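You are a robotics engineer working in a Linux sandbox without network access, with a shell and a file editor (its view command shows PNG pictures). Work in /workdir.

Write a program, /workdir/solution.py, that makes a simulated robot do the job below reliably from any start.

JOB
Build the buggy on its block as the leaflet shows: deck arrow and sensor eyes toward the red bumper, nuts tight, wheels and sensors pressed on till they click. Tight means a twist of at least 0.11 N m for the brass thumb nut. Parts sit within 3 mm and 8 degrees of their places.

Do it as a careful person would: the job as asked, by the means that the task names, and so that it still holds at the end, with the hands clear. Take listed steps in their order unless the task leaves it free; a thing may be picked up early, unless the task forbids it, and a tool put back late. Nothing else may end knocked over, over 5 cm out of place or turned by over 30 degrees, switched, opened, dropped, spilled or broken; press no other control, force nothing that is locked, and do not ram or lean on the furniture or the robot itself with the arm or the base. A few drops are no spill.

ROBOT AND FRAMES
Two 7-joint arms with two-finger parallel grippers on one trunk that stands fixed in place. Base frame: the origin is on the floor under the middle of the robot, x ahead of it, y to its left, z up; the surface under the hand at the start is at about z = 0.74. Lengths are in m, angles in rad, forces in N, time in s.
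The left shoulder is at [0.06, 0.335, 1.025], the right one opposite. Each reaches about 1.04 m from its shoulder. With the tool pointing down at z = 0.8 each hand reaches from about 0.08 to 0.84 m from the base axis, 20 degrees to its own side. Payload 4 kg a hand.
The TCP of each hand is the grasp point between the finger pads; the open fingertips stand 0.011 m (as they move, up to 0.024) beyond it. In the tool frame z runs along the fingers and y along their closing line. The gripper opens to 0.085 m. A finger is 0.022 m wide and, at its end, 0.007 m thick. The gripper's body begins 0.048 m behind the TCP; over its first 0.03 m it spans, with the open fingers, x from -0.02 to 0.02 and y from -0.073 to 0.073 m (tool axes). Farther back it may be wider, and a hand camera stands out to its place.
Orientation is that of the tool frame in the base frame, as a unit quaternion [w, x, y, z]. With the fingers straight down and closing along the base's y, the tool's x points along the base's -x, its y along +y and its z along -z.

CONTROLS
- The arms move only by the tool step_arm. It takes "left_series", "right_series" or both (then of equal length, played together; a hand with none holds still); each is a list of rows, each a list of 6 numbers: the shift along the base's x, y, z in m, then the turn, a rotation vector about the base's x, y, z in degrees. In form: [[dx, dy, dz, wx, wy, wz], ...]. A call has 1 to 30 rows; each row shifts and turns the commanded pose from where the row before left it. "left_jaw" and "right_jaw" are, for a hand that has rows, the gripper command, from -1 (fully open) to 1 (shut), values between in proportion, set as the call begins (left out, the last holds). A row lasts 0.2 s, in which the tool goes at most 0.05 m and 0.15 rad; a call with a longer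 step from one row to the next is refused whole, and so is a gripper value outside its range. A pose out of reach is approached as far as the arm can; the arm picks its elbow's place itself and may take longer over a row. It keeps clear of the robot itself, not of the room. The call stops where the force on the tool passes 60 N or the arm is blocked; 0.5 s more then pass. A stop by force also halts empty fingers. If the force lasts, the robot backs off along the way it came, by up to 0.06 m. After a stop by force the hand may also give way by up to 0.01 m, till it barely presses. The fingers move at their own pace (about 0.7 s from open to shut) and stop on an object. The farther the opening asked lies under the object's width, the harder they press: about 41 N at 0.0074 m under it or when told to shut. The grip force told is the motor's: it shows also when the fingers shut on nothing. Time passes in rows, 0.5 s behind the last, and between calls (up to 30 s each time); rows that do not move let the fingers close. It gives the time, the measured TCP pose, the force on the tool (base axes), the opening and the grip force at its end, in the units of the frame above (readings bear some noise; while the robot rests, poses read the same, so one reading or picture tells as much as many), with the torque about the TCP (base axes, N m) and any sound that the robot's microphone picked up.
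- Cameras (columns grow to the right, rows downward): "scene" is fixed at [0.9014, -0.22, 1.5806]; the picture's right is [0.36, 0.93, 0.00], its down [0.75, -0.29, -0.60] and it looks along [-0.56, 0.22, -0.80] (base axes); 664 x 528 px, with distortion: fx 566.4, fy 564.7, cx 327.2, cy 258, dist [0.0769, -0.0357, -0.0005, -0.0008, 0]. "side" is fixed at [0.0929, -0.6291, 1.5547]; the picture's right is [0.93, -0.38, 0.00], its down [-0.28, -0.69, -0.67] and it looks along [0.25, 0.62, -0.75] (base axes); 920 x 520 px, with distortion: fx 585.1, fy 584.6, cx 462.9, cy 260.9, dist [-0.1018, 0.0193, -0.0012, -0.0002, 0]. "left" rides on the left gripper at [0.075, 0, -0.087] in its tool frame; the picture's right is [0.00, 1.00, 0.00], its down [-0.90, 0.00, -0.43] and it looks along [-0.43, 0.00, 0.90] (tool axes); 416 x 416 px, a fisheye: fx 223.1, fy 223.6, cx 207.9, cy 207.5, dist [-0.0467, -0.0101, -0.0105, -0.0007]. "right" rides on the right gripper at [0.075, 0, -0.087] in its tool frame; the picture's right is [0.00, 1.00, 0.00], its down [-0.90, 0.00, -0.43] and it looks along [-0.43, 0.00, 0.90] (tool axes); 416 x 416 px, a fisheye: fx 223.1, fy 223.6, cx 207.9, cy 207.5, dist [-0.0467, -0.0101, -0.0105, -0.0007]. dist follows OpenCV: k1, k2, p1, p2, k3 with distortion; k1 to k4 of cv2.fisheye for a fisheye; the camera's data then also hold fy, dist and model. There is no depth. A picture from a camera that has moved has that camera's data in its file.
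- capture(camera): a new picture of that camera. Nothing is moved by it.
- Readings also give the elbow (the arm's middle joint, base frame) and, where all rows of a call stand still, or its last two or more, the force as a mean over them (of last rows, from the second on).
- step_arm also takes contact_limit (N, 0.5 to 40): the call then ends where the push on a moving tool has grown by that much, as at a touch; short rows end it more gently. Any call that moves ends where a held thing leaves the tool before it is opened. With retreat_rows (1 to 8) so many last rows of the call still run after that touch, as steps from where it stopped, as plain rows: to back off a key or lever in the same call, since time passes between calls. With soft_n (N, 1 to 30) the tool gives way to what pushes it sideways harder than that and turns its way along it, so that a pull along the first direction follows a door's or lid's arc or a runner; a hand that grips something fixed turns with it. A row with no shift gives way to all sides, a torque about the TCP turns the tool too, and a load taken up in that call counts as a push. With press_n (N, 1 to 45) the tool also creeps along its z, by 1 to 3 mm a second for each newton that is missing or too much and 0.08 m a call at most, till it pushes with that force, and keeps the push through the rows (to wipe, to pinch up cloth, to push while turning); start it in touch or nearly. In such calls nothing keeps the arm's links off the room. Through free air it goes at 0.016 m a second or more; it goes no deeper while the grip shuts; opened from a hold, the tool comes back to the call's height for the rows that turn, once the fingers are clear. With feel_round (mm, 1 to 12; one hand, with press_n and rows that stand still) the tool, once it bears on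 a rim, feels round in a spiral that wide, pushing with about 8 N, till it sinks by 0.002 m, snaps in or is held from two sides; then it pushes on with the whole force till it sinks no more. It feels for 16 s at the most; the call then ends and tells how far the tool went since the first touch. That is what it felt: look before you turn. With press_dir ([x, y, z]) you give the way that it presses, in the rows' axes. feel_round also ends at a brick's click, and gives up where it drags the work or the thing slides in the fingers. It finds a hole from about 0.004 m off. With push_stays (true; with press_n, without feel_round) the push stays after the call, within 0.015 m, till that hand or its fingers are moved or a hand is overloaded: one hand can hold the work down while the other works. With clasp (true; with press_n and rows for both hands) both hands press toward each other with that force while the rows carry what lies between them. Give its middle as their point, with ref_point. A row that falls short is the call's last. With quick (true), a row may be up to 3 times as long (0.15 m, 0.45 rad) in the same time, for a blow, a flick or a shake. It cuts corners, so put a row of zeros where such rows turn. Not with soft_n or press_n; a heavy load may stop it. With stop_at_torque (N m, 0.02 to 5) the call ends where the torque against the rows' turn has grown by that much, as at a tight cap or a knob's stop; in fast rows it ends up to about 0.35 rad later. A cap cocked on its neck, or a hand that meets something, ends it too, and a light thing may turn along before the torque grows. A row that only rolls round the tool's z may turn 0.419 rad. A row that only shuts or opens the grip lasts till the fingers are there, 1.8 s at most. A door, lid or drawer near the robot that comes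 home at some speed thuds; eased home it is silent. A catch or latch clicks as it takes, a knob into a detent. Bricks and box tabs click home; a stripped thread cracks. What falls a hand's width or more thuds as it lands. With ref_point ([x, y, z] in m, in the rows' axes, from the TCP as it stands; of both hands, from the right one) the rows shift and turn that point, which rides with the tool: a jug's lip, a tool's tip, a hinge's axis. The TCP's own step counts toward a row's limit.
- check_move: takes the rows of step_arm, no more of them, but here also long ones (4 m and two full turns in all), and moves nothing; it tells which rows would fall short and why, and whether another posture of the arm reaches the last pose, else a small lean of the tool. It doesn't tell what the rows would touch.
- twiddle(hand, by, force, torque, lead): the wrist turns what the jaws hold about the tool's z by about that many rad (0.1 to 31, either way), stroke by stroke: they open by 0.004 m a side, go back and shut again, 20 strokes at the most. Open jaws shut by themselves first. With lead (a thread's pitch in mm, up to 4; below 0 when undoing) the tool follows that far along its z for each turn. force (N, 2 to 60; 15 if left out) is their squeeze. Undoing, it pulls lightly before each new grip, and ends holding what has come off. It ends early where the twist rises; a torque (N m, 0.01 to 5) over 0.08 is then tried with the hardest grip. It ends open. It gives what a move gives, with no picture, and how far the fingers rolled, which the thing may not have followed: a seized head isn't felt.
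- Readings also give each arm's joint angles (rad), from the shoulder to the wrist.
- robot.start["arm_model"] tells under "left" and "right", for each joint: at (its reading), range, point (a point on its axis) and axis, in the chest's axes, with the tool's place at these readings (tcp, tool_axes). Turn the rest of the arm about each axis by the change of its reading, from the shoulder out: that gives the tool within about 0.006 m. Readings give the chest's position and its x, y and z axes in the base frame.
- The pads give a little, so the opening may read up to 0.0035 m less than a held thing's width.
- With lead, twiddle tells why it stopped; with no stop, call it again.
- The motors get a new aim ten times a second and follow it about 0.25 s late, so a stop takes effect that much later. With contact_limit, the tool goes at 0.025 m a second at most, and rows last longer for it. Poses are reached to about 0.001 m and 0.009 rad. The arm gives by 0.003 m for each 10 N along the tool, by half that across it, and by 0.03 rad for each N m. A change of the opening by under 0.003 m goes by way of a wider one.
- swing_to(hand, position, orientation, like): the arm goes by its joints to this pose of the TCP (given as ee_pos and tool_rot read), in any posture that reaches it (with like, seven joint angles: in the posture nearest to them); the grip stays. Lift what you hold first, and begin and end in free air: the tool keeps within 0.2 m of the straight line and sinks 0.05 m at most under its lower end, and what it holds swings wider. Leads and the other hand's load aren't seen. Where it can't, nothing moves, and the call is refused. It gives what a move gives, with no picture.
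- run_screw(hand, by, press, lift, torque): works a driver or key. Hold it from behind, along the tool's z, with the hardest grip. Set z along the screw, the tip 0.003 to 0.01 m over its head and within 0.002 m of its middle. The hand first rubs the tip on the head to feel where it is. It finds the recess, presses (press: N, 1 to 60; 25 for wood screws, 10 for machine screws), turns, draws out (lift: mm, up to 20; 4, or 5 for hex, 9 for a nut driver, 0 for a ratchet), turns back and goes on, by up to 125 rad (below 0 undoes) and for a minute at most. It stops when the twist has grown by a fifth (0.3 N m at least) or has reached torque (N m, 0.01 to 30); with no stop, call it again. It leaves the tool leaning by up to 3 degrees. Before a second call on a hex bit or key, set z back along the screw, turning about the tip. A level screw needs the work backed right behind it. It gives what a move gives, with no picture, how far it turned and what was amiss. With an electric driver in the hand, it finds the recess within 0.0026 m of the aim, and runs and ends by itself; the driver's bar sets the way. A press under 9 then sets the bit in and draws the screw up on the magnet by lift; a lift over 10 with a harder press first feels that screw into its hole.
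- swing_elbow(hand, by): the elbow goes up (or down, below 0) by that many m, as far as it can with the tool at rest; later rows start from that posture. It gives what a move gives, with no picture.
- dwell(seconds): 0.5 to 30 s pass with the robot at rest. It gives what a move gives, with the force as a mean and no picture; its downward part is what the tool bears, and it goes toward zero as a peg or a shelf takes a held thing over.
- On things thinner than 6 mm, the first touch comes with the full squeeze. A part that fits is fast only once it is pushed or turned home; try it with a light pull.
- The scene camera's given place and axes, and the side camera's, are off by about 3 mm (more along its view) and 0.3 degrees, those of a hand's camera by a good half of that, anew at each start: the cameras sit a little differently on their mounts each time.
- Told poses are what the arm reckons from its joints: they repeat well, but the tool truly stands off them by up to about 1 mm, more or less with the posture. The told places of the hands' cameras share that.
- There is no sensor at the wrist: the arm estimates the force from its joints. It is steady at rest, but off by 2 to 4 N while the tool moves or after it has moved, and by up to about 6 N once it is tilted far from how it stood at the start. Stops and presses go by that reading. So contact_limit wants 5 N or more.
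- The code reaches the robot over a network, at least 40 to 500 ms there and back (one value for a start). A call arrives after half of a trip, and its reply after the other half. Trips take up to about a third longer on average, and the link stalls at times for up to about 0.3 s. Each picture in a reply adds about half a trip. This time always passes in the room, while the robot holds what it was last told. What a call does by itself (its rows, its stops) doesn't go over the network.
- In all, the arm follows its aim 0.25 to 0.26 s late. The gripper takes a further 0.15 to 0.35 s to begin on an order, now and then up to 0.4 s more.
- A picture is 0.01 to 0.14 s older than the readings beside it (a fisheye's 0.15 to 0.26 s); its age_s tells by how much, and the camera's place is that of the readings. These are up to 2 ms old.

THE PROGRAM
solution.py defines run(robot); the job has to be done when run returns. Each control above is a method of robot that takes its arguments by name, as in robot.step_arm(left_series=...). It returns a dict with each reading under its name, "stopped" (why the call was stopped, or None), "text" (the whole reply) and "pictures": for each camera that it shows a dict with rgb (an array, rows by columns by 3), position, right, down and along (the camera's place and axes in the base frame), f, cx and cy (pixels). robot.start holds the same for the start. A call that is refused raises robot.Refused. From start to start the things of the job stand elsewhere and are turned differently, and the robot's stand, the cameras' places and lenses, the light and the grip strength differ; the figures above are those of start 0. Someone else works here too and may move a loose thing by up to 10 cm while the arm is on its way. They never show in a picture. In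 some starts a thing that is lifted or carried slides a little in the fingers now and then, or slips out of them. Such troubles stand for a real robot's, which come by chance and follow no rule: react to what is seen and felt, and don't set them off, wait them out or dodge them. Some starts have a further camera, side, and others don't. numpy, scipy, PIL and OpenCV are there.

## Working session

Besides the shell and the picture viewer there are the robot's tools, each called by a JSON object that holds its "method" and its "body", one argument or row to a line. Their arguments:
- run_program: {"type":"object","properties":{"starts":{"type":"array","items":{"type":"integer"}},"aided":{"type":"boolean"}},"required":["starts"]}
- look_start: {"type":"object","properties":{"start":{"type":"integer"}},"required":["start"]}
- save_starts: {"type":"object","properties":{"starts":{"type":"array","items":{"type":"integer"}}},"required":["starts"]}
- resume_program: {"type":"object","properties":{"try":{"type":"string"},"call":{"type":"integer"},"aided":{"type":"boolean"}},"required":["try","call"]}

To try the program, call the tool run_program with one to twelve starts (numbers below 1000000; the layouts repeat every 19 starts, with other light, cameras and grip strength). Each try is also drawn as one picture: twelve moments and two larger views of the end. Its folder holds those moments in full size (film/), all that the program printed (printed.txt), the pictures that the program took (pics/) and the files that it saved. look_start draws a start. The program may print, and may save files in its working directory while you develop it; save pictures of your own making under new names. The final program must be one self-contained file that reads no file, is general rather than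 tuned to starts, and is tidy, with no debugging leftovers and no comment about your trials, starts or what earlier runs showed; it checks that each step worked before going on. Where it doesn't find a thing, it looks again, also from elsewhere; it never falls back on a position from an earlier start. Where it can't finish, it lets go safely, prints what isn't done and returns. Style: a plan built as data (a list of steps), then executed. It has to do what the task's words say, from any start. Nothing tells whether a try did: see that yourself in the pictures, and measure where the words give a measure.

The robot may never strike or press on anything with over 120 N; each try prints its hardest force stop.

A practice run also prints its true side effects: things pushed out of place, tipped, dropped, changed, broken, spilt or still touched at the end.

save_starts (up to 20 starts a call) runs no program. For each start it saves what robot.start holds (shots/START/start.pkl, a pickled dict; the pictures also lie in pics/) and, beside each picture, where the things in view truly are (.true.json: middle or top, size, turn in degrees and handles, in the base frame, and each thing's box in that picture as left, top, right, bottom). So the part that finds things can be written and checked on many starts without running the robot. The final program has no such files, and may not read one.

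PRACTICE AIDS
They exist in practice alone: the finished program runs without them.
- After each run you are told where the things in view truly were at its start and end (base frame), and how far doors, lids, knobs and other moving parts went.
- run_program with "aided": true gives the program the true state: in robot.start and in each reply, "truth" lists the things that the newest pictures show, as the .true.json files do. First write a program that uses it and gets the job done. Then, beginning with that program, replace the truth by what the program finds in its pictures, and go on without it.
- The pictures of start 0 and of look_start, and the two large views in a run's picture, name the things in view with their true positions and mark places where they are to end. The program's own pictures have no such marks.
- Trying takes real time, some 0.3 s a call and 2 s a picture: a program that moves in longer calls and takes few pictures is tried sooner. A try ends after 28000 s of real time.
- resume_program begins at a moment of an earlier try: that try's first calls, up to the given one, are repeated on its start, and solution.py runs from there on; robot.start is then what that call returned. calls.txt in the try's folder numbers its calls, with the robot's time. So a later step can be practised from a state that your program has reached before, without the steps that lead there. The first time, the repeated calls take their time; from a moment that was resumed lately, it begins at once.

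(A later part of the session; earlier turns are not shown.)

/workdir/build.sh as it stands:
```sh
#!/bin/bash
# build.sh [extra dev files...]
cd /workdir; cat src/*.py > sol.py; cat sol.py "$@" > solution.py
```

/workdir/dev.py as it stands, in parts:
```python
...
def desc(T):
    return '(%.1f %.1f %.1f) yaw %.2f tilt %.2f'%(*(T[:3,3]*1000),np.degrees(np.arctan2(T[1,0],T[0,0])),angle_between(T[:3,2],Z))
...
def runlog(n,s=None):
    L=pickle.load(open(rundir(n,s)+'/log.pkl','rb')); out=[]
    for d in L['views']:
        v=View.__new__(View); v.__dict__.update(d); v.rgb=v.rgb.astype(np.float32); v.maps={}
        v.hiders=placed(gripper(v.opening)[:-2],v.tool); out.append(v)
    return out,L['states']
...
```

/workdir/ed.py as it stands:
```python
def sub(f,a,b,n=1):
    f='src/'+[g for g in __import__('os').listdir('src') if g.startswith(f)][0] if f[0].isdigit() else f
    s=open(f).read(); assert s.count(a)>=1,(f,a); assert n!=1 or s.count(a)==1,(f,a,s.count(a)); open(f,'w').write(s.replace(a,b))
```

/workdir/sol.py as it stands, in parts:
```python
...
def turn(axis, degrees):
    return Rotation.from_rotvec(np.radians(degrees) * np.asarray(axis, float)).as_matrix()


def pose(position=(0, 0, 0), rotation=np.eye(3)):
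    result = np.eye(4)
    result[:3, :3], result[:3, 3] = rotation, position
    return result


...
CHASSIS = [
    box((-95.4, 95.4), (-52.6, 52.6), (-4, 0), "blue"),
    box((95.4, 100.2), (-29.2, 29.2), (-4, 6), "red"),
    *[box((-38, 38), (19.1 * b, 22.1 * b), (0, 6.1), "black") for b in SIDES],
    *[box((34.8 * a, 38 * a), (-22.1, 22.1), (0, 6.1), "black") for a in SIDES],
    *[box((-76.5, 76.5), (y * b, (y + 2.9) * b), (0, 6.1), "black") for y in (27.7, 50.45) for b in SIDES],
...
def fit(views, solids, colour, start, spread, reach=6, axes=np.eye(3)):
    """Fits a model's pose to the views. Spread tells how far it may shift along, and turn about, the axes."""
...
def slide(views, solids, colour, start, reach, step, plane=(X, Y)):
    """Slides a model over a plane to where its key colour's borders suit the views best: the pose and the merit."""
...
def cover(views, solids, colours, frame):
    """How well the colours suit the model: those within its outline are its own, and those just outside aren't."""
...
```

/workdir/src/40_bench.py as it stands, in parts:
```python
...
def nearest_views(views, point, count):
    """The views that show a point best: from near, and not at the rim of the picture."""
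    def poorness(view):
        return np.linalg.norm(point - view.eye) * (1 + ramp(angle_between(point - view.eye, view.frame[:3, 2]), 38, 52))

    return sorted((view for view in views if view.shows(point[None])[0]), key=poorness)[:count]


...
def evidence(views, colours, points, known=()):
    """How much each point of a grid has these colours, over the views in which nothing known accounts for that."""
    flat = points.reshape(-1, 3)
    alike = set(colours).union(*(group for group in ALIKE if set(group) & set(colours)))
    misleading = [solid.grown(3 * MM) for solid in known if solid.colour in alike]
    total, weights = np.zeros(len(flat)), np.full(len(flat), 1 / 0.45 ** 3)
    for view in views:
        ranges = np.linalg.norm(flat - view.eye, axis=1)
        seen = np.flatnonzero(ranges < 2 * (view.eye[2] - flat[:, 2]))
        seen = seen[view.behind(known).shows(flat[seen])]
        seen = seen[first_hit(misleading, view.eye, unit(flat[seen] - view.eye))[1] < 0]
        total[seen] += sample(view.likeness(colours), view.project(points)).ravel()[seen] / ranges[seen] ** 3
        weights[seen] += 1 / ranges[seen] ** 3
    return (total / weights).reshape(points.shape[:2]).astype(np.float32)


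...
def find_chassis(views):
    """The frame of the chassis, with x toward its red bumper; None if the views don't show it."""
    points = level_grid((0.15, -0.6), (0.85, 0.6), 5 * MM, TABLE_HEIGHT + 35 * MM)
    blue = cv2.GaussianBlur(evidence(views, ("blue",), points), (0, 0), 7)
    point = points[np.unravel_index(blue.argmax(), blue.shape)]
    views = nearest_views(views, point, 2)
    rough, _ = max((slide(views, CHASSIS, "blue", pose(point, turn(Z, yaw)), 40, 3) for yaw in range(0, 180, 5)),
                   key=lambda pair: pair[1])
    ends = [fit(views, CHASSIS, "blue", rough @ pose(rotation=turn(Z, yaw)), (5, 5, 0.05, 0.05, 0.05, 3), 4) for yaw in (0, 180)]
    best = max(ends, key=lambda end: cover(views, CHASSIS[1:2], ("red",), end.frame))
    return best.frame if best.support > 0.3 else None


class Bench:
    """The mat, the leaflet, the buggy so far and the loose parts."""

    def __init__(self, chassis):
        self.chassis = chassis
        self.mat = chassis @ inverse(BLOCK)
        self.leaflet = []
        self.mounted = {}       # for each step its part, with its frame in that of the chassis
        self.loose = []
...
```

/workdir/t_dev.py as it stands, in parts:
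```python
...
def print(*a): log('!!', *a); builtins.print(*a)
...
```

View /workdir/v/a.png

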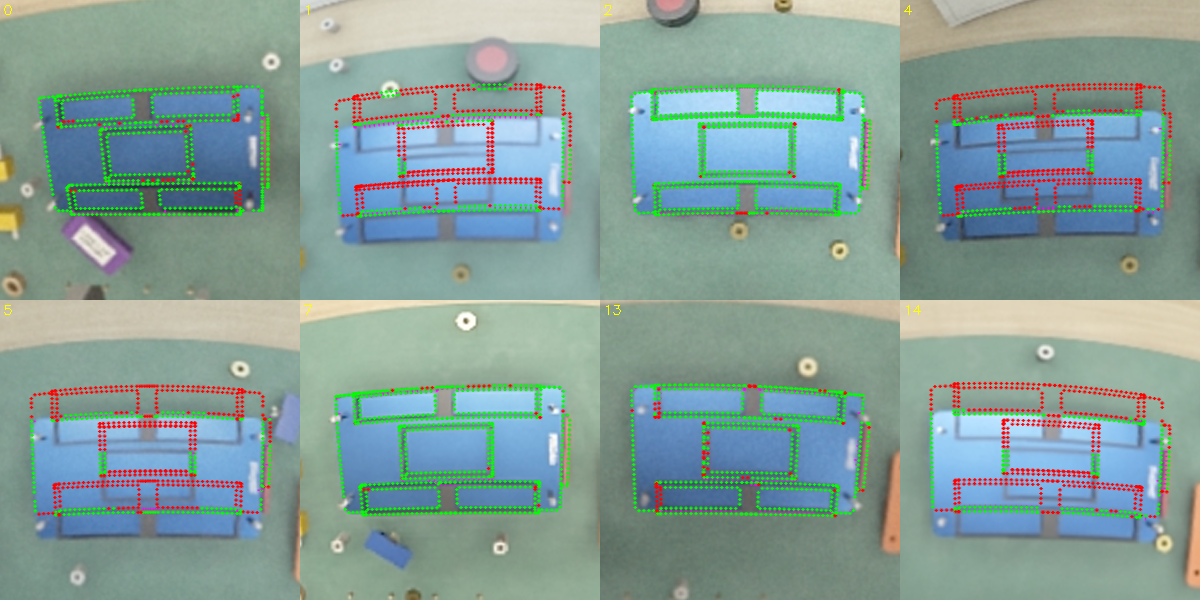

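```bash
cd /workdir && python - <<'E'
from ed import sub
s=open('src/40_bench.py').read()
a=s.index('    views = nearest_views(views, point, 2)'); b=s.index('class Bench')
s=s[:a]+'''    views, plate = nearest_views(views, point, 2), CHASSIS[:1]
    rough, _ = max((slide(views, plate, "blue", pose(point, turn(Z, yaw)), 42, 6) for yaw in range(0, 180, 5)),
                   key=lambda pair: pair[1])
    rough = slide(views, plate, "blue", rough, 6, 2)[0]
    ends = [fit(views, CHASSIS, "blue", rough @ pose(rotation=turn(Z, yaw)), (5, 5, 0.05, 0.05, 0.05, 3), 2).frame
            for yaw in (0, 180)]
    best = max(ends, key=lambda frame: cover(views, CHASSIS[1:2], ("red",), frame))
    return best if cover(views, CHASSIS, ("blue",), best) > 0.55 and cover(views, CHASSIS[1:2], ("red",), best) > 0.05 else None


'''+s[b:]
open('src/40_bench.py','w').write(s)
E
./build.sh; cat > g1.py <<'E'
from dev import *
for s in (0,1,2,4,5,7,13,14):
    vs,S=runlog(14,s)
    for views in (vs[:1],vs[1:2]):
        f=find_chassis(views)
        print(s,f is not None and (desc(f),round(cover(views,CHASSIS,('blue',),f),2),round(cover(views,CHASSIS[1:2],('red',),f),2),round(cover(views,CHASSIS[1:2],('red',),f@pose(rotation=turn(Z,180))),2)))
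E
python g1.py | sed 's/np.float64//g;s/np.float32//g'
cat > show.sh <<'E'
#!/bin/bash
# show.sh RUN START FROM_PATTERN TO_PATTERN
awk -v a="$3" -v b="$4" '!on && $0~a{on=1} on{print} on && n++>0 && $0~b{exit}' /workdir/runs/$(printf %03d $1)_start$2/detail.txt | sed -E 's/STOP stopped in row ([0-9]+) \([a-z]+ hand\): the force on the tool changed by as much as was asked; the ?[a-z]*/TOUCH\1/; s/ step_ / /; s/\[ +/[/g; s/  +/ /g' | cut -c1-190
E
chmod +x show.sh; ./show.sh 14 0 'STEP 21' 'slipped'
```

```text
0 ('(436.2 30.5 775.0) yaw -90.05 tilt 0.01', (0.82), (0.72), (0.0))
0 ('(438.2 30.7 775.0) yaw -89.97 tilt 0.01', (0.81), (0.32), (0.0))
1 False
1 ('(533.9 -20.5 775.0) yaw -90.18 tilt 0.00', (0.79), (0.27), (0.0))
2 ('(537.2 -70.3 775.0) yaw -90.12 tilt 0.01', (0.82), (0.28), (0.0))
2 ('(536.1 -68.4 775.0) yaw -89.84 tilt 0.00', (0.8), (0.18), (0.0))
4 ('(534.9 -18.3 775.0) yaw -89.79 tilt 0.00', (0.83), (0.36), (0.0))
4 ('(534.6 -19.8 775.0) yaw -90.19 tilt 0.01', (0.81), (0.35), (0.0))
5 ('(533.0 -70.2 775.0) yaw -89.90 tilt 0.00', (0.8), (0.24), (0.0))
5 ('(537.9 -68.5 775.0) yaw -89.83 tilt 0.01', (0.78), (0.29), (0.0))
7 ('(488.0 -18.5 775.0) yaw -90.05 tilt 0.00', (0.82), (0.47), (0.0))
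7 ('(486.8 -21.3 775.1) yaw -90.11 tilt 0.02', (0.82), (0.47), (0.0))
13 ('(486.1 -118.0 775.0) yaw -89.91 tilt 0.01', (0.82), (0.27), (0.0))
13 ('(485.3 -118.0 775.0) yaw -90.10 tilt 0.02', (0.82), (0.25), (0.0))
14 ('(534.8 -120.5 775.0) yaw -90.02 tilt 0.00', (0.81), (0.32), (0.0))
14 ('(533.9 -120.1 775.0) yaw -90.05 tilt 0.01', (0.8), (0.27), (0.0))
STEP 21 front left wheel
 plan wheel (509.6 -152.9 778.2) yaw -179.8 tilt 90.0 1.6s right cost 2.3 grip 0.5 m5 pick [507.5 -152.9 785.6] y-180 l[-0. 15.] place [506.2 -31. 793.7] y0 l[0. -15.]
 #455 t1188 l n13 -> [419.4 420.9 1059.9] w33.1 F[-0.2 0.6 0.7] 
 #457 t1194 r n18 jaw=-0.65 -> [519.2 -153. 829.8] w70.3 F[1.9 1.6 -0.7] 
 #458 look 90 pick<fetch<click [519.2 -153. 829.8] y180 l[0. 15.]
 ? hover wheel (511.3 -153.7 778.2) yaw 179.8 tilt 90.0 0.56
 #459 t1196 r n1 -> [517.6 -153.1 814.9] w70.3 F[0.9 -1.9 -1.4] 
 #460 t1198 r n8 limit=8 -> [509.5 -154.1 786.3] w70.3 F[3.3 -1.3 -1.8] 
 #461 t1201 r n1 jaw=1.0 -> [508.9 -154.3 785.6] w60.5 F[3.9 -1.2 -1.9] 
 #462 t1202 r n2 -> [509. -154.2 805.9] w60.5 F[0.7 -1. -1.7] 
 #464 t1210 r n30 -> [530. -31.8 794.2] w60.5 F[2. 0.2 0.5] 
 #465 t1211 r n1 -> [529.9 -31.7 794. ] w60.5 F[2. 0.4 0. ] 
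 #467 t1216 l n16 jaw=1.0 -> [400.6 121.5 867.6] w0.0 F[1.5 1.2 0.4] 
 #468 t1218 l n3 -> [400.4 98.1 830.9] w0.0 F[1.5 -1.7 -0.1] 
 #469 t1220 l n5 limit=6 -> [401.3 98. 826.1] w0.0 F[1.2 -1.2 2.2] TOUCH5 
 #470 t1222 l n10 press_n=35 press_dir=[0, 0, -1] push_stays=True -> [401.3 98. 824.7] w0.0 F[-1. 1.5 36.4] 
STATE i21 call 470 t 1222.3
 #471 look 91 take_aim<insert<click [529.9 -31.7 794. ] y0 l[-0. -15.]
 buggy True [-0.7 0.9 0. ] mm [0. 0. 0.5] deg (434.9 31.3 775.3) yaw -89.5 tilt 0.0 1.3s
 ? load [0.7 -0.1 -0.5] mm [0.1 1.1 0.2] deg 0.27 0.26
 #472 t1226 r n2 -> [522.4 -29.8 794.7] w60.5 F[3.6 0.9 0.2] 
 #473 t1227 r n1 -> [518.7 -29.6 794.1] w60.5 F[2.6 1. -2.3] 
 #474 t1229 r n8 limit=6 -> [512.6 -30.2 794.2] w60.5 F[1.5 -0.7 -0.4] TOUCH6 
 #475 t1232 r n13 limit=12 -> [505.1 -31.3 794.5] w60.5 F[8.7 -3. 0.3] heard: snap
 inserted [-1.2 -1.9 0.7] mm [0. -0.3 0. ] deg
 #476 t1234 r n1 jaw=-0.59 -> [500.6 -29.9 794.1] w67.9 F[2.3 1.5 -2.1] 
 #477 t1236 r n6 -> [489. -30.1 837.9] w67.9 F[1.3 -0.3 -0.7] 
 #478 look 92 click<build<main [489. -30.1 837.9] y1 l[0. -15.]
 #479 t1239 l n7 -> [400.7 121.9 854.7] w0.0 F[2.7 -1.7 -0.2] 
 #480 t1242 l n13 -> [418.7 419.8 1059.5] w0.0 F[0.6 1.5 0.5] 
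 buggy True [0.3 -1.2 0. ] mm [0. 0. -0.3] deg (435.2 30.2 775.3) yaw -89.8 tilt 0.0 0.3s
 ? in place? front left wheel [-0.1 -0.2 -0.9] mm [-0. 1.7 -0.6] deg 0.58
DONE front left wheel t1242 TRUE d road wheel [503. -32. 786.] off [-0.8 -1. -0.3] yaw 90.0 tilt 91
STATE s22 call 480 t 1242.4
STEP 22 front right wheel
 plan wheel (510.6 -248.1 778.2) yaw -178.9 tilt 90.0 0.2s right cost 0.1 grip 0.0 m5 pick [510.6 -248.1 784.8] y-179 l[-0. 0.] place [366.6 -31.5 792.9] y-180 l[0. -0.]
 #482 t1250 r n28 jaw=-0.65 -> [511. -248.9 829.3] w70.1 F[2.7 -1. 0.6] 
 #483 look 93 pick<fetch<click [511. -248.9 829.3] y-179 l[0. 0.]
 ? hover wheel (510.9 -248.5 778.2) yaw -178.9 tilt 90.0 0.63
 #484 t1252 r n1 -> [511.7 -248.7 814.4] w70.1 F[0.4 -2.1 1.7] 
 #485 t1254 r n8 limit=8 -> [511.5 -248.5 784.5] w70.1 F[1.2 0.2 0.6] 
 #486 t1256 r n1 jaw=1.0 -> [511.4 -248.5 785.3] w60.0 F[1.3 -0.2 -0.1] 
 #487 t1258 r n2 -> [511.2 -248.7 805.4] w60.0 F[0.8 -1.5 -1.4] 
 #489 t1262 r n13 -> [343.3 -31.7 792.8] w60.0 F[1.5 -1.4 -1.3] 
 #491 t1266 l n13 jaw=1.0 -> [490.5 115.4 866.9] w0.0 F[0.5 0.4 0.6] 
 #492 t1267 l n3 -> [477. 95. 830.9] w0.0 F[2.7 -0.2 2.1] 
 #493 t1269 l n5 limit=6 -> [477.2 94.9 825.5] w0.0 F[2.1 -1.2 4.6] TOUCH5 
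 #494 t1272 l n10 press_n=35 press_dir=[0, 0, -1] push_stays=True -> [482.6 94.8 822.7] w0.0 F[3.5 3.5 33.4] 
STATE i22 call 494 t 1272.0
 #495 look 94 take_aim<insert<click [343.3 -31.7 792.8] y-180 l[-0. 0.]
 buggy True [3.1 -0.3 0. ] mm [0. 0. -0.7] deg (438.3 29.9 775.3) yaw -90.5 tilt 0.0 1.3s
 ? load [-2.1 -0.2 1.1] mm [0. -0.5 0.2] deg 0.34 0.35
 #496 t1275 r n2 -> [352.7 -31.4 793.6] w60.0 F[1.5 -0.7 -1. ] 
 #497 t1276 r n1 -> [356.9 -31.7 794. ] w60.0 F[0.3 -0.1 -1.8] 
 #498 t1279 r n8 limit=6 -> [371.3 -30.8 793.9] w60.0 F[1.3 0.3 -0.1] 
 #499 t1281 r n7 limit=12 -> [373.2 -30.9 793.8] w60.0 F[-4.6 -1.4 1.8] 
 #500 t1282 r n2 -> [352.7 -31.1 794.2] w60.0 F[2.8 -1. -0.5] 
 #501 t1285 l n8 -> [484.8 116.3 848.4] w0.0 F[0.4 0.8 1.4] 
 #502 t1288 l n11 -> [420.8 419.7 1060. ] w0.0 F[0.1 2.2 0.4] 
!! front right wheel: the wheel has its hub on the other side
STATE r22 call 502 t 1288.4
 #504 t1296 r n29 -> [511.2 -247. 804.6] w60.0 F[0.1 -0.1 -1. ] 
 #505 t1300 r n12 limit=5 -> [511. -247.5 785. ] w60.0 F[2. -0.4 0.4] TOUCH12
 #506 t1301 r n1 jaw=-0.58 -> [511.4 -247.1 785. ] w66.7 F[2.4 0.2 0.8] 
 #507 t1303 r n6 -> [511.1 -235.6 829. ] w66.7 F[2.8 0.2 -0.3] 
 #509 t1310 r n24 jaw=-1.0 -> [438.5 30.5 895.2] w85.2 F[1.7 1.1 -1.2] 
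 #510 look 95 looks<look_at<recover [438.5 30.5 895.2] y-140 l[0. 0.]
 buggy True [1.2 1.2 0. ] mm [0. 0. 0.3] deg (439.5 31.1 775.3) yaw -90.2 tilt 0.0 0.3s
STATE s22+ call 510 t 1309.6
STEP 22 front right wheel
 plan wheel (511.5 -249.3 778.1) yaw -179.1 tilt 90.1 0.2s right cost 0.1 grip 0.0 m5 pick [511.5 -249.3 784.7] y-179 l[-0. 0.] place [370.4 -30.1 792.9] y180 l[0. -0.]
 #512 t1315 r n12 jaw=-0.65 -> [511.5 -249.1 829.7] w70.3 F[1.9 -1. -0.6] 
 #513 look 96 pick<fetch<click [511.5 -249.1 829.7] y-179 l[-0. 0.]
 ? hover wheel (513.6 -249.8 778.1) yaw -179.1 tilt 90.1 0.58
 #514 t1316 r n2 -> [514.3 -250.1 814. ] w70.3 F[2.6 -0.7 0.4] 
 #515 t1319 r n8 limit=8 -> [513.7 -249.7 785.4] w70.3 F[1.3 0.4 -0.6] 
 #516 t1321 r n1 jaw=1.0 -> [513.9 -249.8 785.9] w59.3 F[1.3 0.1 2.6] 
 #517 t1322 r n2 -> [514.4 -249.5 804.9] w59.3 F[0.9 1.3 -1. ] 
 #519 t1326 r n13 -> [346.5 -29.8 793.3] w59.3 F[2.5 0.3 0. ] 
 #521 t1331 l n13 jaw=1.0 -> [496.3 116.1 866.9] w0.0 F[2.4 -0.5 2.1] 
 #522 t1332 l n3 -> [481.7 96.7 831.5] w0.0 F[2.2 -1. 0.5] 
 #523 t1335 l n6 limit=6 -> [481.6 96.8 825.7] w0.0 F[0.3 -1. 3.9] TOUCH6 
 #524 t1338 l n10 press_n=35 press_dir=[0, 0, -1] push_stays=True -> [488.5 96.7 821. ] w0.0 F[3.1 2.2 35.6] 
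STATE i22+ call 524 t 1337.6
 #525 look 97 take_aim<insert<click [346.5 -29.8 793.3] y180 l[-0. -0.]
 buggy False [0. 0. 0.] mm [0. 0. 0.] deg (439.5 31.1 775.3) yaw -90.2 tilt 0.0 1.4s
 #526 t1342 l n8 -> [489.4 115.9 849.1] w0.0 F[0.5 0.7 1.6] 
 #527 t1346 l n11 -> [419.8 418.7 1059. ] w0.0 F[1.3 1.5 -0.5] 
!! front right wheel: the buggy isn't where it was
STATE r22+ call 527 t 1345.7
 #529 t1350 r n12 -> [513.8 -249.7 806.2] w59.3 F[2.7 0.1 -0.1] 
 #530 t1353 r n12 limit=5 -> [513.9 -249.6 786.1] w59.3 F[2.7 -1.8 0.8] TOUCH12
 #531 t1355 r n1 jaw=-0.56 -> [513.9 -249.6 786.1] w66.0 F[2. -1.7 0.9] 
 #532 t1357 r n6 -> [513.8 -249.3 830.9] w66.0 F[1.2 -0.4 -0.1] 
 #534 t1361 r n12 jaw=-1.0 -> [439.8 31. 894.7] w85.2 F[0.9 -1.8 -0.6] 
 #535 look 98 looks<look_at<recover [439.8 31. 894.7] y-140 l[-0. -0.]
 buggy True [0.9 0.8 0. ] mm [0. 0. -0.2] deg (440.3 31.9 775.3) yaw -90.5 tilt 0.0 0.2s
STATE s22++ call 535 t 1360.8
STEP 22 front right wheel
 plan wheel (513.6 -249.6 778.1) yaw -179.8 tilt 90.1 0.2s right cost 0.1 grip 0.0 m5 pick [513.6 -249.6 784.7] y-180 l[-0. 0.] place [371.1 -29. 792.9] y180 l[0. -0.]
 #537 t1366 r n12 jaw=-0.65 -> [513.9 -249.9 829.5] w70.1 F[2.6 -0.3 -0.3] 
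 #538 look 99 pick<fetch<click [513.9 -249.9 829.5] y-180 l[-0. -0.]
 ? hover wheel (513.9 -249.5 778.1) yaw -179.8 tilt 90.1 0.60
 #539 t1368 r n1 -> [514.5 -249.2 815.2] w70.1 F[0.3 0.5 0.2] 
 #540 t1370 r n8 limit=8 -> [514. -249.4 784.4] w70.1 F[3.1 0.6 1. ] 
 #541 t1372 r n1 jaw=1.0 -> [514.3 -249.8 784.9] w59.3 F[2.1 0. -0.4] 
 #542 t1373 r n2 -> [514.2 -249.5 805.3] w59.3 F[1.5 -1.1 -0.3] 
 #544 t1377 r n13 -> [361.8 -48.7 856.8] w0.0 F[1.1 0. 0.5] STOP stopped in row 10 (right hand): the held thing left the tool; the commanded pose is now th 
!! front right wheel: the wheel slipped out of the fingers
```

```bash
cd /workdir && ./show.sh 14 0 'slipped' 'Not done' | grep -v -E 'STATE|look |jaw=-1.0|candidates|scrutin' | cut -c1-170 | head -90
```

```text
!! front right wheel: the wheel slipped out of the fingers
 buggy True [0. 0.3 0. ] mm [0. 0. -0.] deg (440.4 32.1 775.3) yaw -90.5 tilt 0.0 0.3s
STEP 22 front right wheel
 ? wheel (473.8 -153.6 758.0) yaw -86.6 tilt 0.0 0.60
 ? wheel (179.4 -194.2 770.2) yaw -170.6 tilt 90.0 0.20
 ? wheel (179.3 -119.5 770.2) yaw -173.0 tilt 90.0 0.17
 ? wheel (178.4 83.7 770.2) yaw 177.8 tilt 90.0 0.13
 ? close wheel (473.8 -153.0 758.3) yaw -86.3 tilt 0.1 0.66
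 plan wheel (510.2 216.5 778.1) yaw -179.1 tilt 90.0 0.5s right cost 2.6 grip 0.0 m5 pick [510.2 214.8 784.5] y-179 l[15. 0.] place [371.1 -28.7 792.9] y180 l[0. -0.]
 #567 t1434 r n20 jaw=-0.65 -> [510.5 202.4 828.2] w70.3 F[1.4 -0.1 -0.1] 
 ? hover wheel (510.7 216.2 778.1) yaw -179.2 tilt 90.0 0.59
 #569 t1435 r n2 -> [510.8 206.3 813.4] w70.3 F[1.4 -2.8 1.1] 
 #570 t1438 r n8 limit=8 -> [510.5 214.2 783.7] w70.3 F[1.6 -1.8 1.4] 
 #571 t1440 r n1 jaw=1.0 -> [510.7 213.9 784.7] w60.0 F[0.6 -1.8 1.2] 
 #572 t1442 r n2 -> [510.8 214.2 804.8] w60.0 F[1.3 -2. 0. ] 
 #574 t1446 r n14 -> [347.8 -28.2 793.2] w60.0 F[1.7 0. -0.7] 
 #576 t1450 l n13 jaw=1.0 -> [496.5 115.8 866.9] w0.0 F[0.9 -0.6 2.2] 
 #577 t1452 l n3 -> [483.2 97.1 831. ] w0.0 F[1.3 0.1 1.3] 
 #578 t1454 l n6 limit=6 -> [482.7 97.2 825.7] w0.0 F[0. -1.4 3.1] TOUCH6 
 #579 t1457 l n10 press_n=35 press_dir=[0, 0, -1] push_stays=True -> [489.4 97.1 820.9] w0.0 F[4.6 2.1 35.5] 
 buggy True [2.8 -0.6 0. ] mm [0. 0. -0.1] deg (443.2 31.5 775.3) yaw -90.6 tilt 0.0 1.4s
 ? load [-2.7 -0.1 1.9] mm [0. -0.4 0.1] deg 0.35 0.38
 #581 t1460 r n2 -> [357.4 -29.2 793.6] w60.0 F[1.8 0. -0.3] 
 #582 t1462 r n1 -> [361.4 -29.4 792.8] w60.0 F[0.7 -1. -1.4] 
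 #583 t1464 r n8 limit=6 -> [372.9 -29.1 794. ] w60.0 F[-2.1 -1.5 1.8] 
 #584 t1466 r n7 limit=12 -> [376.5 -29.8 792.8] w60.0 F[-6.9 -0.5 0.3] 
 #585 t1469 r n9 limit=20 -> [380.7 -29.5 792.6] w60.0 F[-13.6 -1.9 4. ] 
 #586 t1470 r n2 -> [367. -29.3 794. ] w60.0 F[2.5 -2.1 0.9] 
 #587 t1473 l n8 -> [490.1 116.9 848.8] w0.0 F[1.8 -1.6 2.3] 
 #588 t1476 l n11 -> [420.1 419.2 1059.3] w0.0 F[0.5 0. -1. ] 
!! front right wheel: the wheel has its hub on the other side
 #590 t1484 r n30 -> [510.7 215.4 803.9] w60.0 F[1.5 -2. -1.4] 
 #591 t1488 r n12 limit=5 -> [510.9 215.5 786.8] w60.0 F[1.4 -2.7 1.5] TOUCH12
 #592 t1489 r n1 jaw=-0.58 -> [510.6 215.8 787.1] w67.7 F[1.9 -2.1 1.4] 
 #593 t1491 r n6 -> [510.3 204.7 830.8] w67.7 F[0. -1.3 -1. ] 
 buggy True [2.1 0.9 0. ] mm [0. 0. 1.] deg (445.3 32.4 775.3) yaw -89.5 tilt 0.0 0.3s
STEP 22 front right wheel
 plan wheel (510.9 217.3 778.1) yaw 179.9 tilt 90.1 1.4s right cost 2.9 grip 0.0 m5 pick [510.9 215.6 784.5] y180 l[15. 0.] place [377. -29.6 792.9] y-180 l[0. -0.]
 #598 t1504 r n12 jaw=-0.65 -> [511.8 204.2 827.8] w70.3 F[0. 0.5 1.7] 
 ? hover wheel (510.8 214.5 778.1) yaw 180.0 tilt 90.1 0.59
 #600 t1506 r n1 -> [511.9 205.3 813.7] w70.3 F[0.5 -1.4 0.5] 
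 #601 t1508 r n8 limit=8 -> [510.5 213.8 784.3] w70.3 F[0.9 -1. 1.5] 
 #602 t1510 r n1 jaw=1.0 -> [510.6 213.4 784.8] w60.5 F[1.3 -0.7 2.1] 
 #603 t1512 r n2 -> [510.7 213.6 804.7] w60.5 F[0.1 -1.4 0. ] 
 #605 t1516 r n14 -> [353.2 -29.7 792.9] w60.5 F[2.9 0.2 0.7] 
 #607 t1521 l n13 jaw=1.0 -> [500.7 118. 867.5] w0.0 F[1.9 -0.2 1.2] 
 #608 t1522 l n3 -> [486.1 97.5 831. ] w0.0 F[3. -0.1 2.9] 
 #609 t1524 l n6 limit=6 -> [486.4 97.9 825.6] w0.0 F[0.8 -0.9 3.6] TOUCH6 
 #610 t1527 l n10 press_n=35 press_dir=[0, 0, -1] push_stays=True -> [492.9 97.8 820.2] w0.0 F[4.4 3.9 33.7] 
 buggy True [1.8 -0.9 0. ] mm [0. 0. 0.3] deg (447.1 31.5 775.3) yaw -89.2 tilt 0.0 1.3s
 ? load [-0.3 -0.3 -0.1] mm [-0. -1.1 -0.2] deg 0.34 0.34
 #612 t1530 r n2 -> [362.2 -30.9 793.5] w60.5 F[2.2 -1.1 -0.6] 
 #613 t1532 r n1 -> [365.8 -30.9 792.7] w60.5 F[1.8 0.7 1.1] 
 #614 t1534 r n8 limit=6 -> [378.4 -30.4 793.3] w60.5 F[-2.8 0.1 2.3] 
 #615 t1536 r n7 limit=12 -> [381.1 -30.8 793.4] w60.5 F[-7.7 0.2 1.8] 
 #616 t1539 r n9 limit=20 -> [382.4 -30.7 793.3] w60.5 F[-17.4 -0.2 6.4] 
 #617 t1542 r n13 limit=30 -> [388.5 -30.6 792.4] w60.5 F[-26.2 -0.9 8.2] 
 #618 t1544 r n2 -> [382.6 -30.9 793.4] w60.5 F[1.8 0.1 2.2] 
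 #619 t1546 l n8 -> [494.4 117.6 848.8] w0.0 F[1.9 -0.7 1.2] 
 #620 t1550 l n11 -> [420. 419.5 1059.4] w0.0 F[0.3 0. 0.2] 
!! front right wheel: the wheel has its hub on the other side
 #622 t1558 r n30 -> [512. 213.9 804. ] w60.5 F[2.4 0.8 0.7] 
 #623 t1561 r n12 limit=5 -> [512.3 213.9 784.3] w60.5 F[1.9 -1.6 0.9] TOUCH12
 #624 t1563 r n1 jaw=-0.59 -> [512.3 214. 784.3] w67.9 F[2.2 -1.9 0.4] 
 #625 t1565 r n6 -> [512.4 202.5 828.2] w67.9 F[2.6 -0.1 2.3] 
 buggy True [4.4 0.1 0. ] mm [0. 0. 1.1] deg (451.5 31.6 775.3) yaw -88.1 tilt 0.0 0.2s
STEP 22 front right wheel
 plan wheel (512.0 215.6 778.1) yaw 1.7 tilt 89.7 0.3s right cost 2.3 grip 0.0 m5 pick [512.1 213.9 784.5] y-178 l[15. 0.] place [384.8 -32. 792.9] y-178 l[0. -0.]
 #630 t1576 r n12 jaw=-0.65 -> [511.7 202.5 827.9] w70.1 F[0.9 0. 1. ] 
 ? hover wheel (521.4 215.4 778.1) yaw 1.7 tilt 89.7 0.62
!! front right wheel: the wheel isn't where it was
 buggy True [0.1 0.3 0. ] mm [0. 0. -0.] deg (451.6 31.9 775.3) yaw -88.2 tilt 0.0 0.2s
STEP 22 front right wheel
 #635 t1586 r n15 -> [419.8 -539.7 1060.7] w85.2 F[2.3 1. 1.6] 
 ? wheel (520.2 215.8 778.1) yaw -176.2 tilt 90.0 0.67
 plan wheel (520.2 215.8 778.1) yaw -177.6 tilt 90.0 1.0s right cost 3.3 grip 0.0 m5 pick [520.3 214.1 784.5] y-178 l[15. 1.] place [384.9 -31.7 792.9] y-178 l[0. -0.]
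 #645 t1615 l n17 -> [419.1 420.2 1060.8] w85.2 F[2.1 1. -0.3] 
 #647 t1623 r n26 jaw=-0.65 -> [520.3 203.5 828.1] w70.3 F[0.4 0.2 1.3] 
 ? hover wheel (521.6 215.6 778.1) yaw -178.0 tilt 90.0 0.61
 #649 t1625 r n1 -> [521.4 205.3 813.2] w70.3 F[1. 0. 1.3] 
 #650 t1627 r n8 limit=8 -> [521.4 213.9 784.2] w70.3 F[1.6 -1.3 1.7] 
 #651 t1630 r n1 jaw=1.0 -> [521.2 213.7 784.8] w60.5 F[1.2 -1.8 0.4] 
 #652 t1631 r n2 -> [521. 213.4 804.8] w60.5 F[1.2 -1.2 -0.3] 
 #654 t1635 r n14 -> [361.2 -32.6 793.1] w59.5 F[1.2 -0.3 0.7] 
 #656 t1640 l n13 jaw=1.0 -> [505.1 117.5 867.3] w0.0 F[2.5 0.3 2.1] 
 #657 t1642 l n3 -> [491.3 98. 831. ] w0.0 F[2.1 -0.5 0.9] 
 #658 t1644 l n6 limit=6 -> [491.8 98.5 825.6] w0.0 F[1.7 -0.9 3.1] TOUCH6 
 #659 t1647 l n10 press_n=35 press_dir=[0, 0, -1] push_stays=True -> [497.3 98.2 819.7] w0.0 F[2.5 4.2 35.5] 
 buggy True [2. -1. 0.] mm [0. 0. -0.2] deg (453.7 30.9 775.3) yaw -88.4 tilt 0.0 1.3s
 ? load [-0.1 0.3 -2.4] mm [0. -2.1 -0.1] deg 0.39 0.38
```

View /workdir/runs/014_start0/film.png

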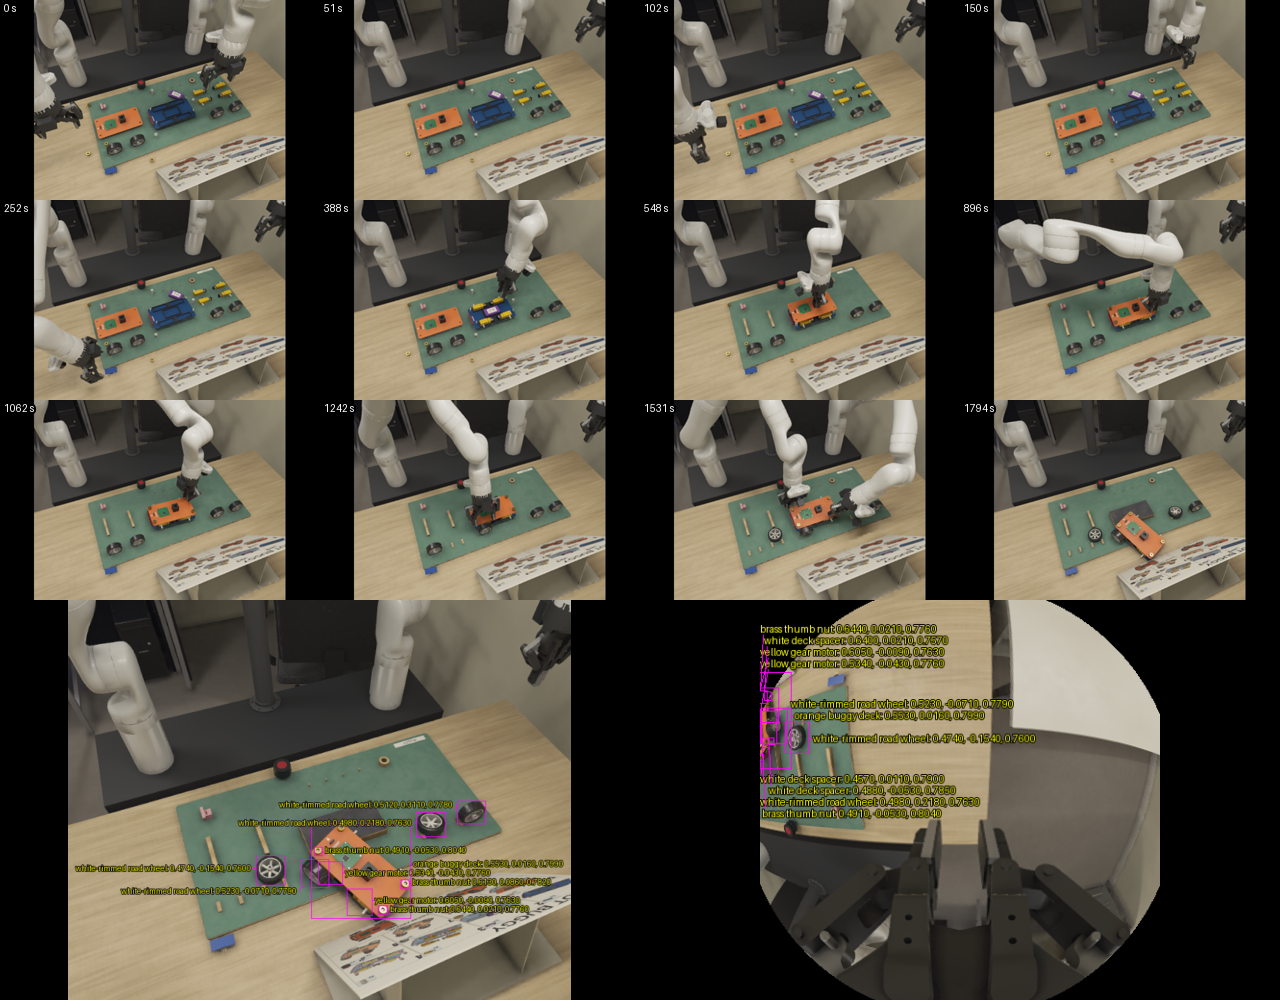

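```bash
cd /workdir; ls; wc -l src/*; ls runs
```

```text
b1.pkl
b1.py
b2.py
bench2.pkl
bench4.pkl
bench5.pkl
build.sh
bundle.py
c1.py
c2.py
c3.py
c4.py
c5.py
c6.py
c7.py
c8.py
c9.py
cal.pkl
d1.py
d2.py
d3.py
dev.py
devbuild.sh
e1.py
e10.py
e11.py
e12.py
e13.py
e14.py
e15.py
e2.py
e3.py
e4.py
e5.py
e6.py
e7.py
e8.py
e9.py
ed.py
ex2.py
ex_base.py
f1.py
f2.py
f3.py
f4.py
f5.py
fake.py
g1.py
lib0.py
mat5.pkl
old
pics
resume.py
runs
shots
show.sh
sol.py
solution.py
src
start0
t_dev.py
t_main.py
t_state.py
t_survey.py
t_time.py
v
  232 src/00_geometry.py
  195 src/10_models.py
  256 src/20_vision.py
  194 src/30_hand.py
  269 src/40_bench.py
   42 src/45_steps.py
  188 src/50_planning.py
  489 src/60_builder.py
 1865 total
002_start0
003_start0
004_start0
005_start0
006_start2
006_start4
006_start5
007_start0
008_start0
009_start0
010_start0
011_start0
012_start0
013_start0
014_start0
014_start1
014_start13
014_start14
014_start2
014_start4
014_start5
014_start7
```

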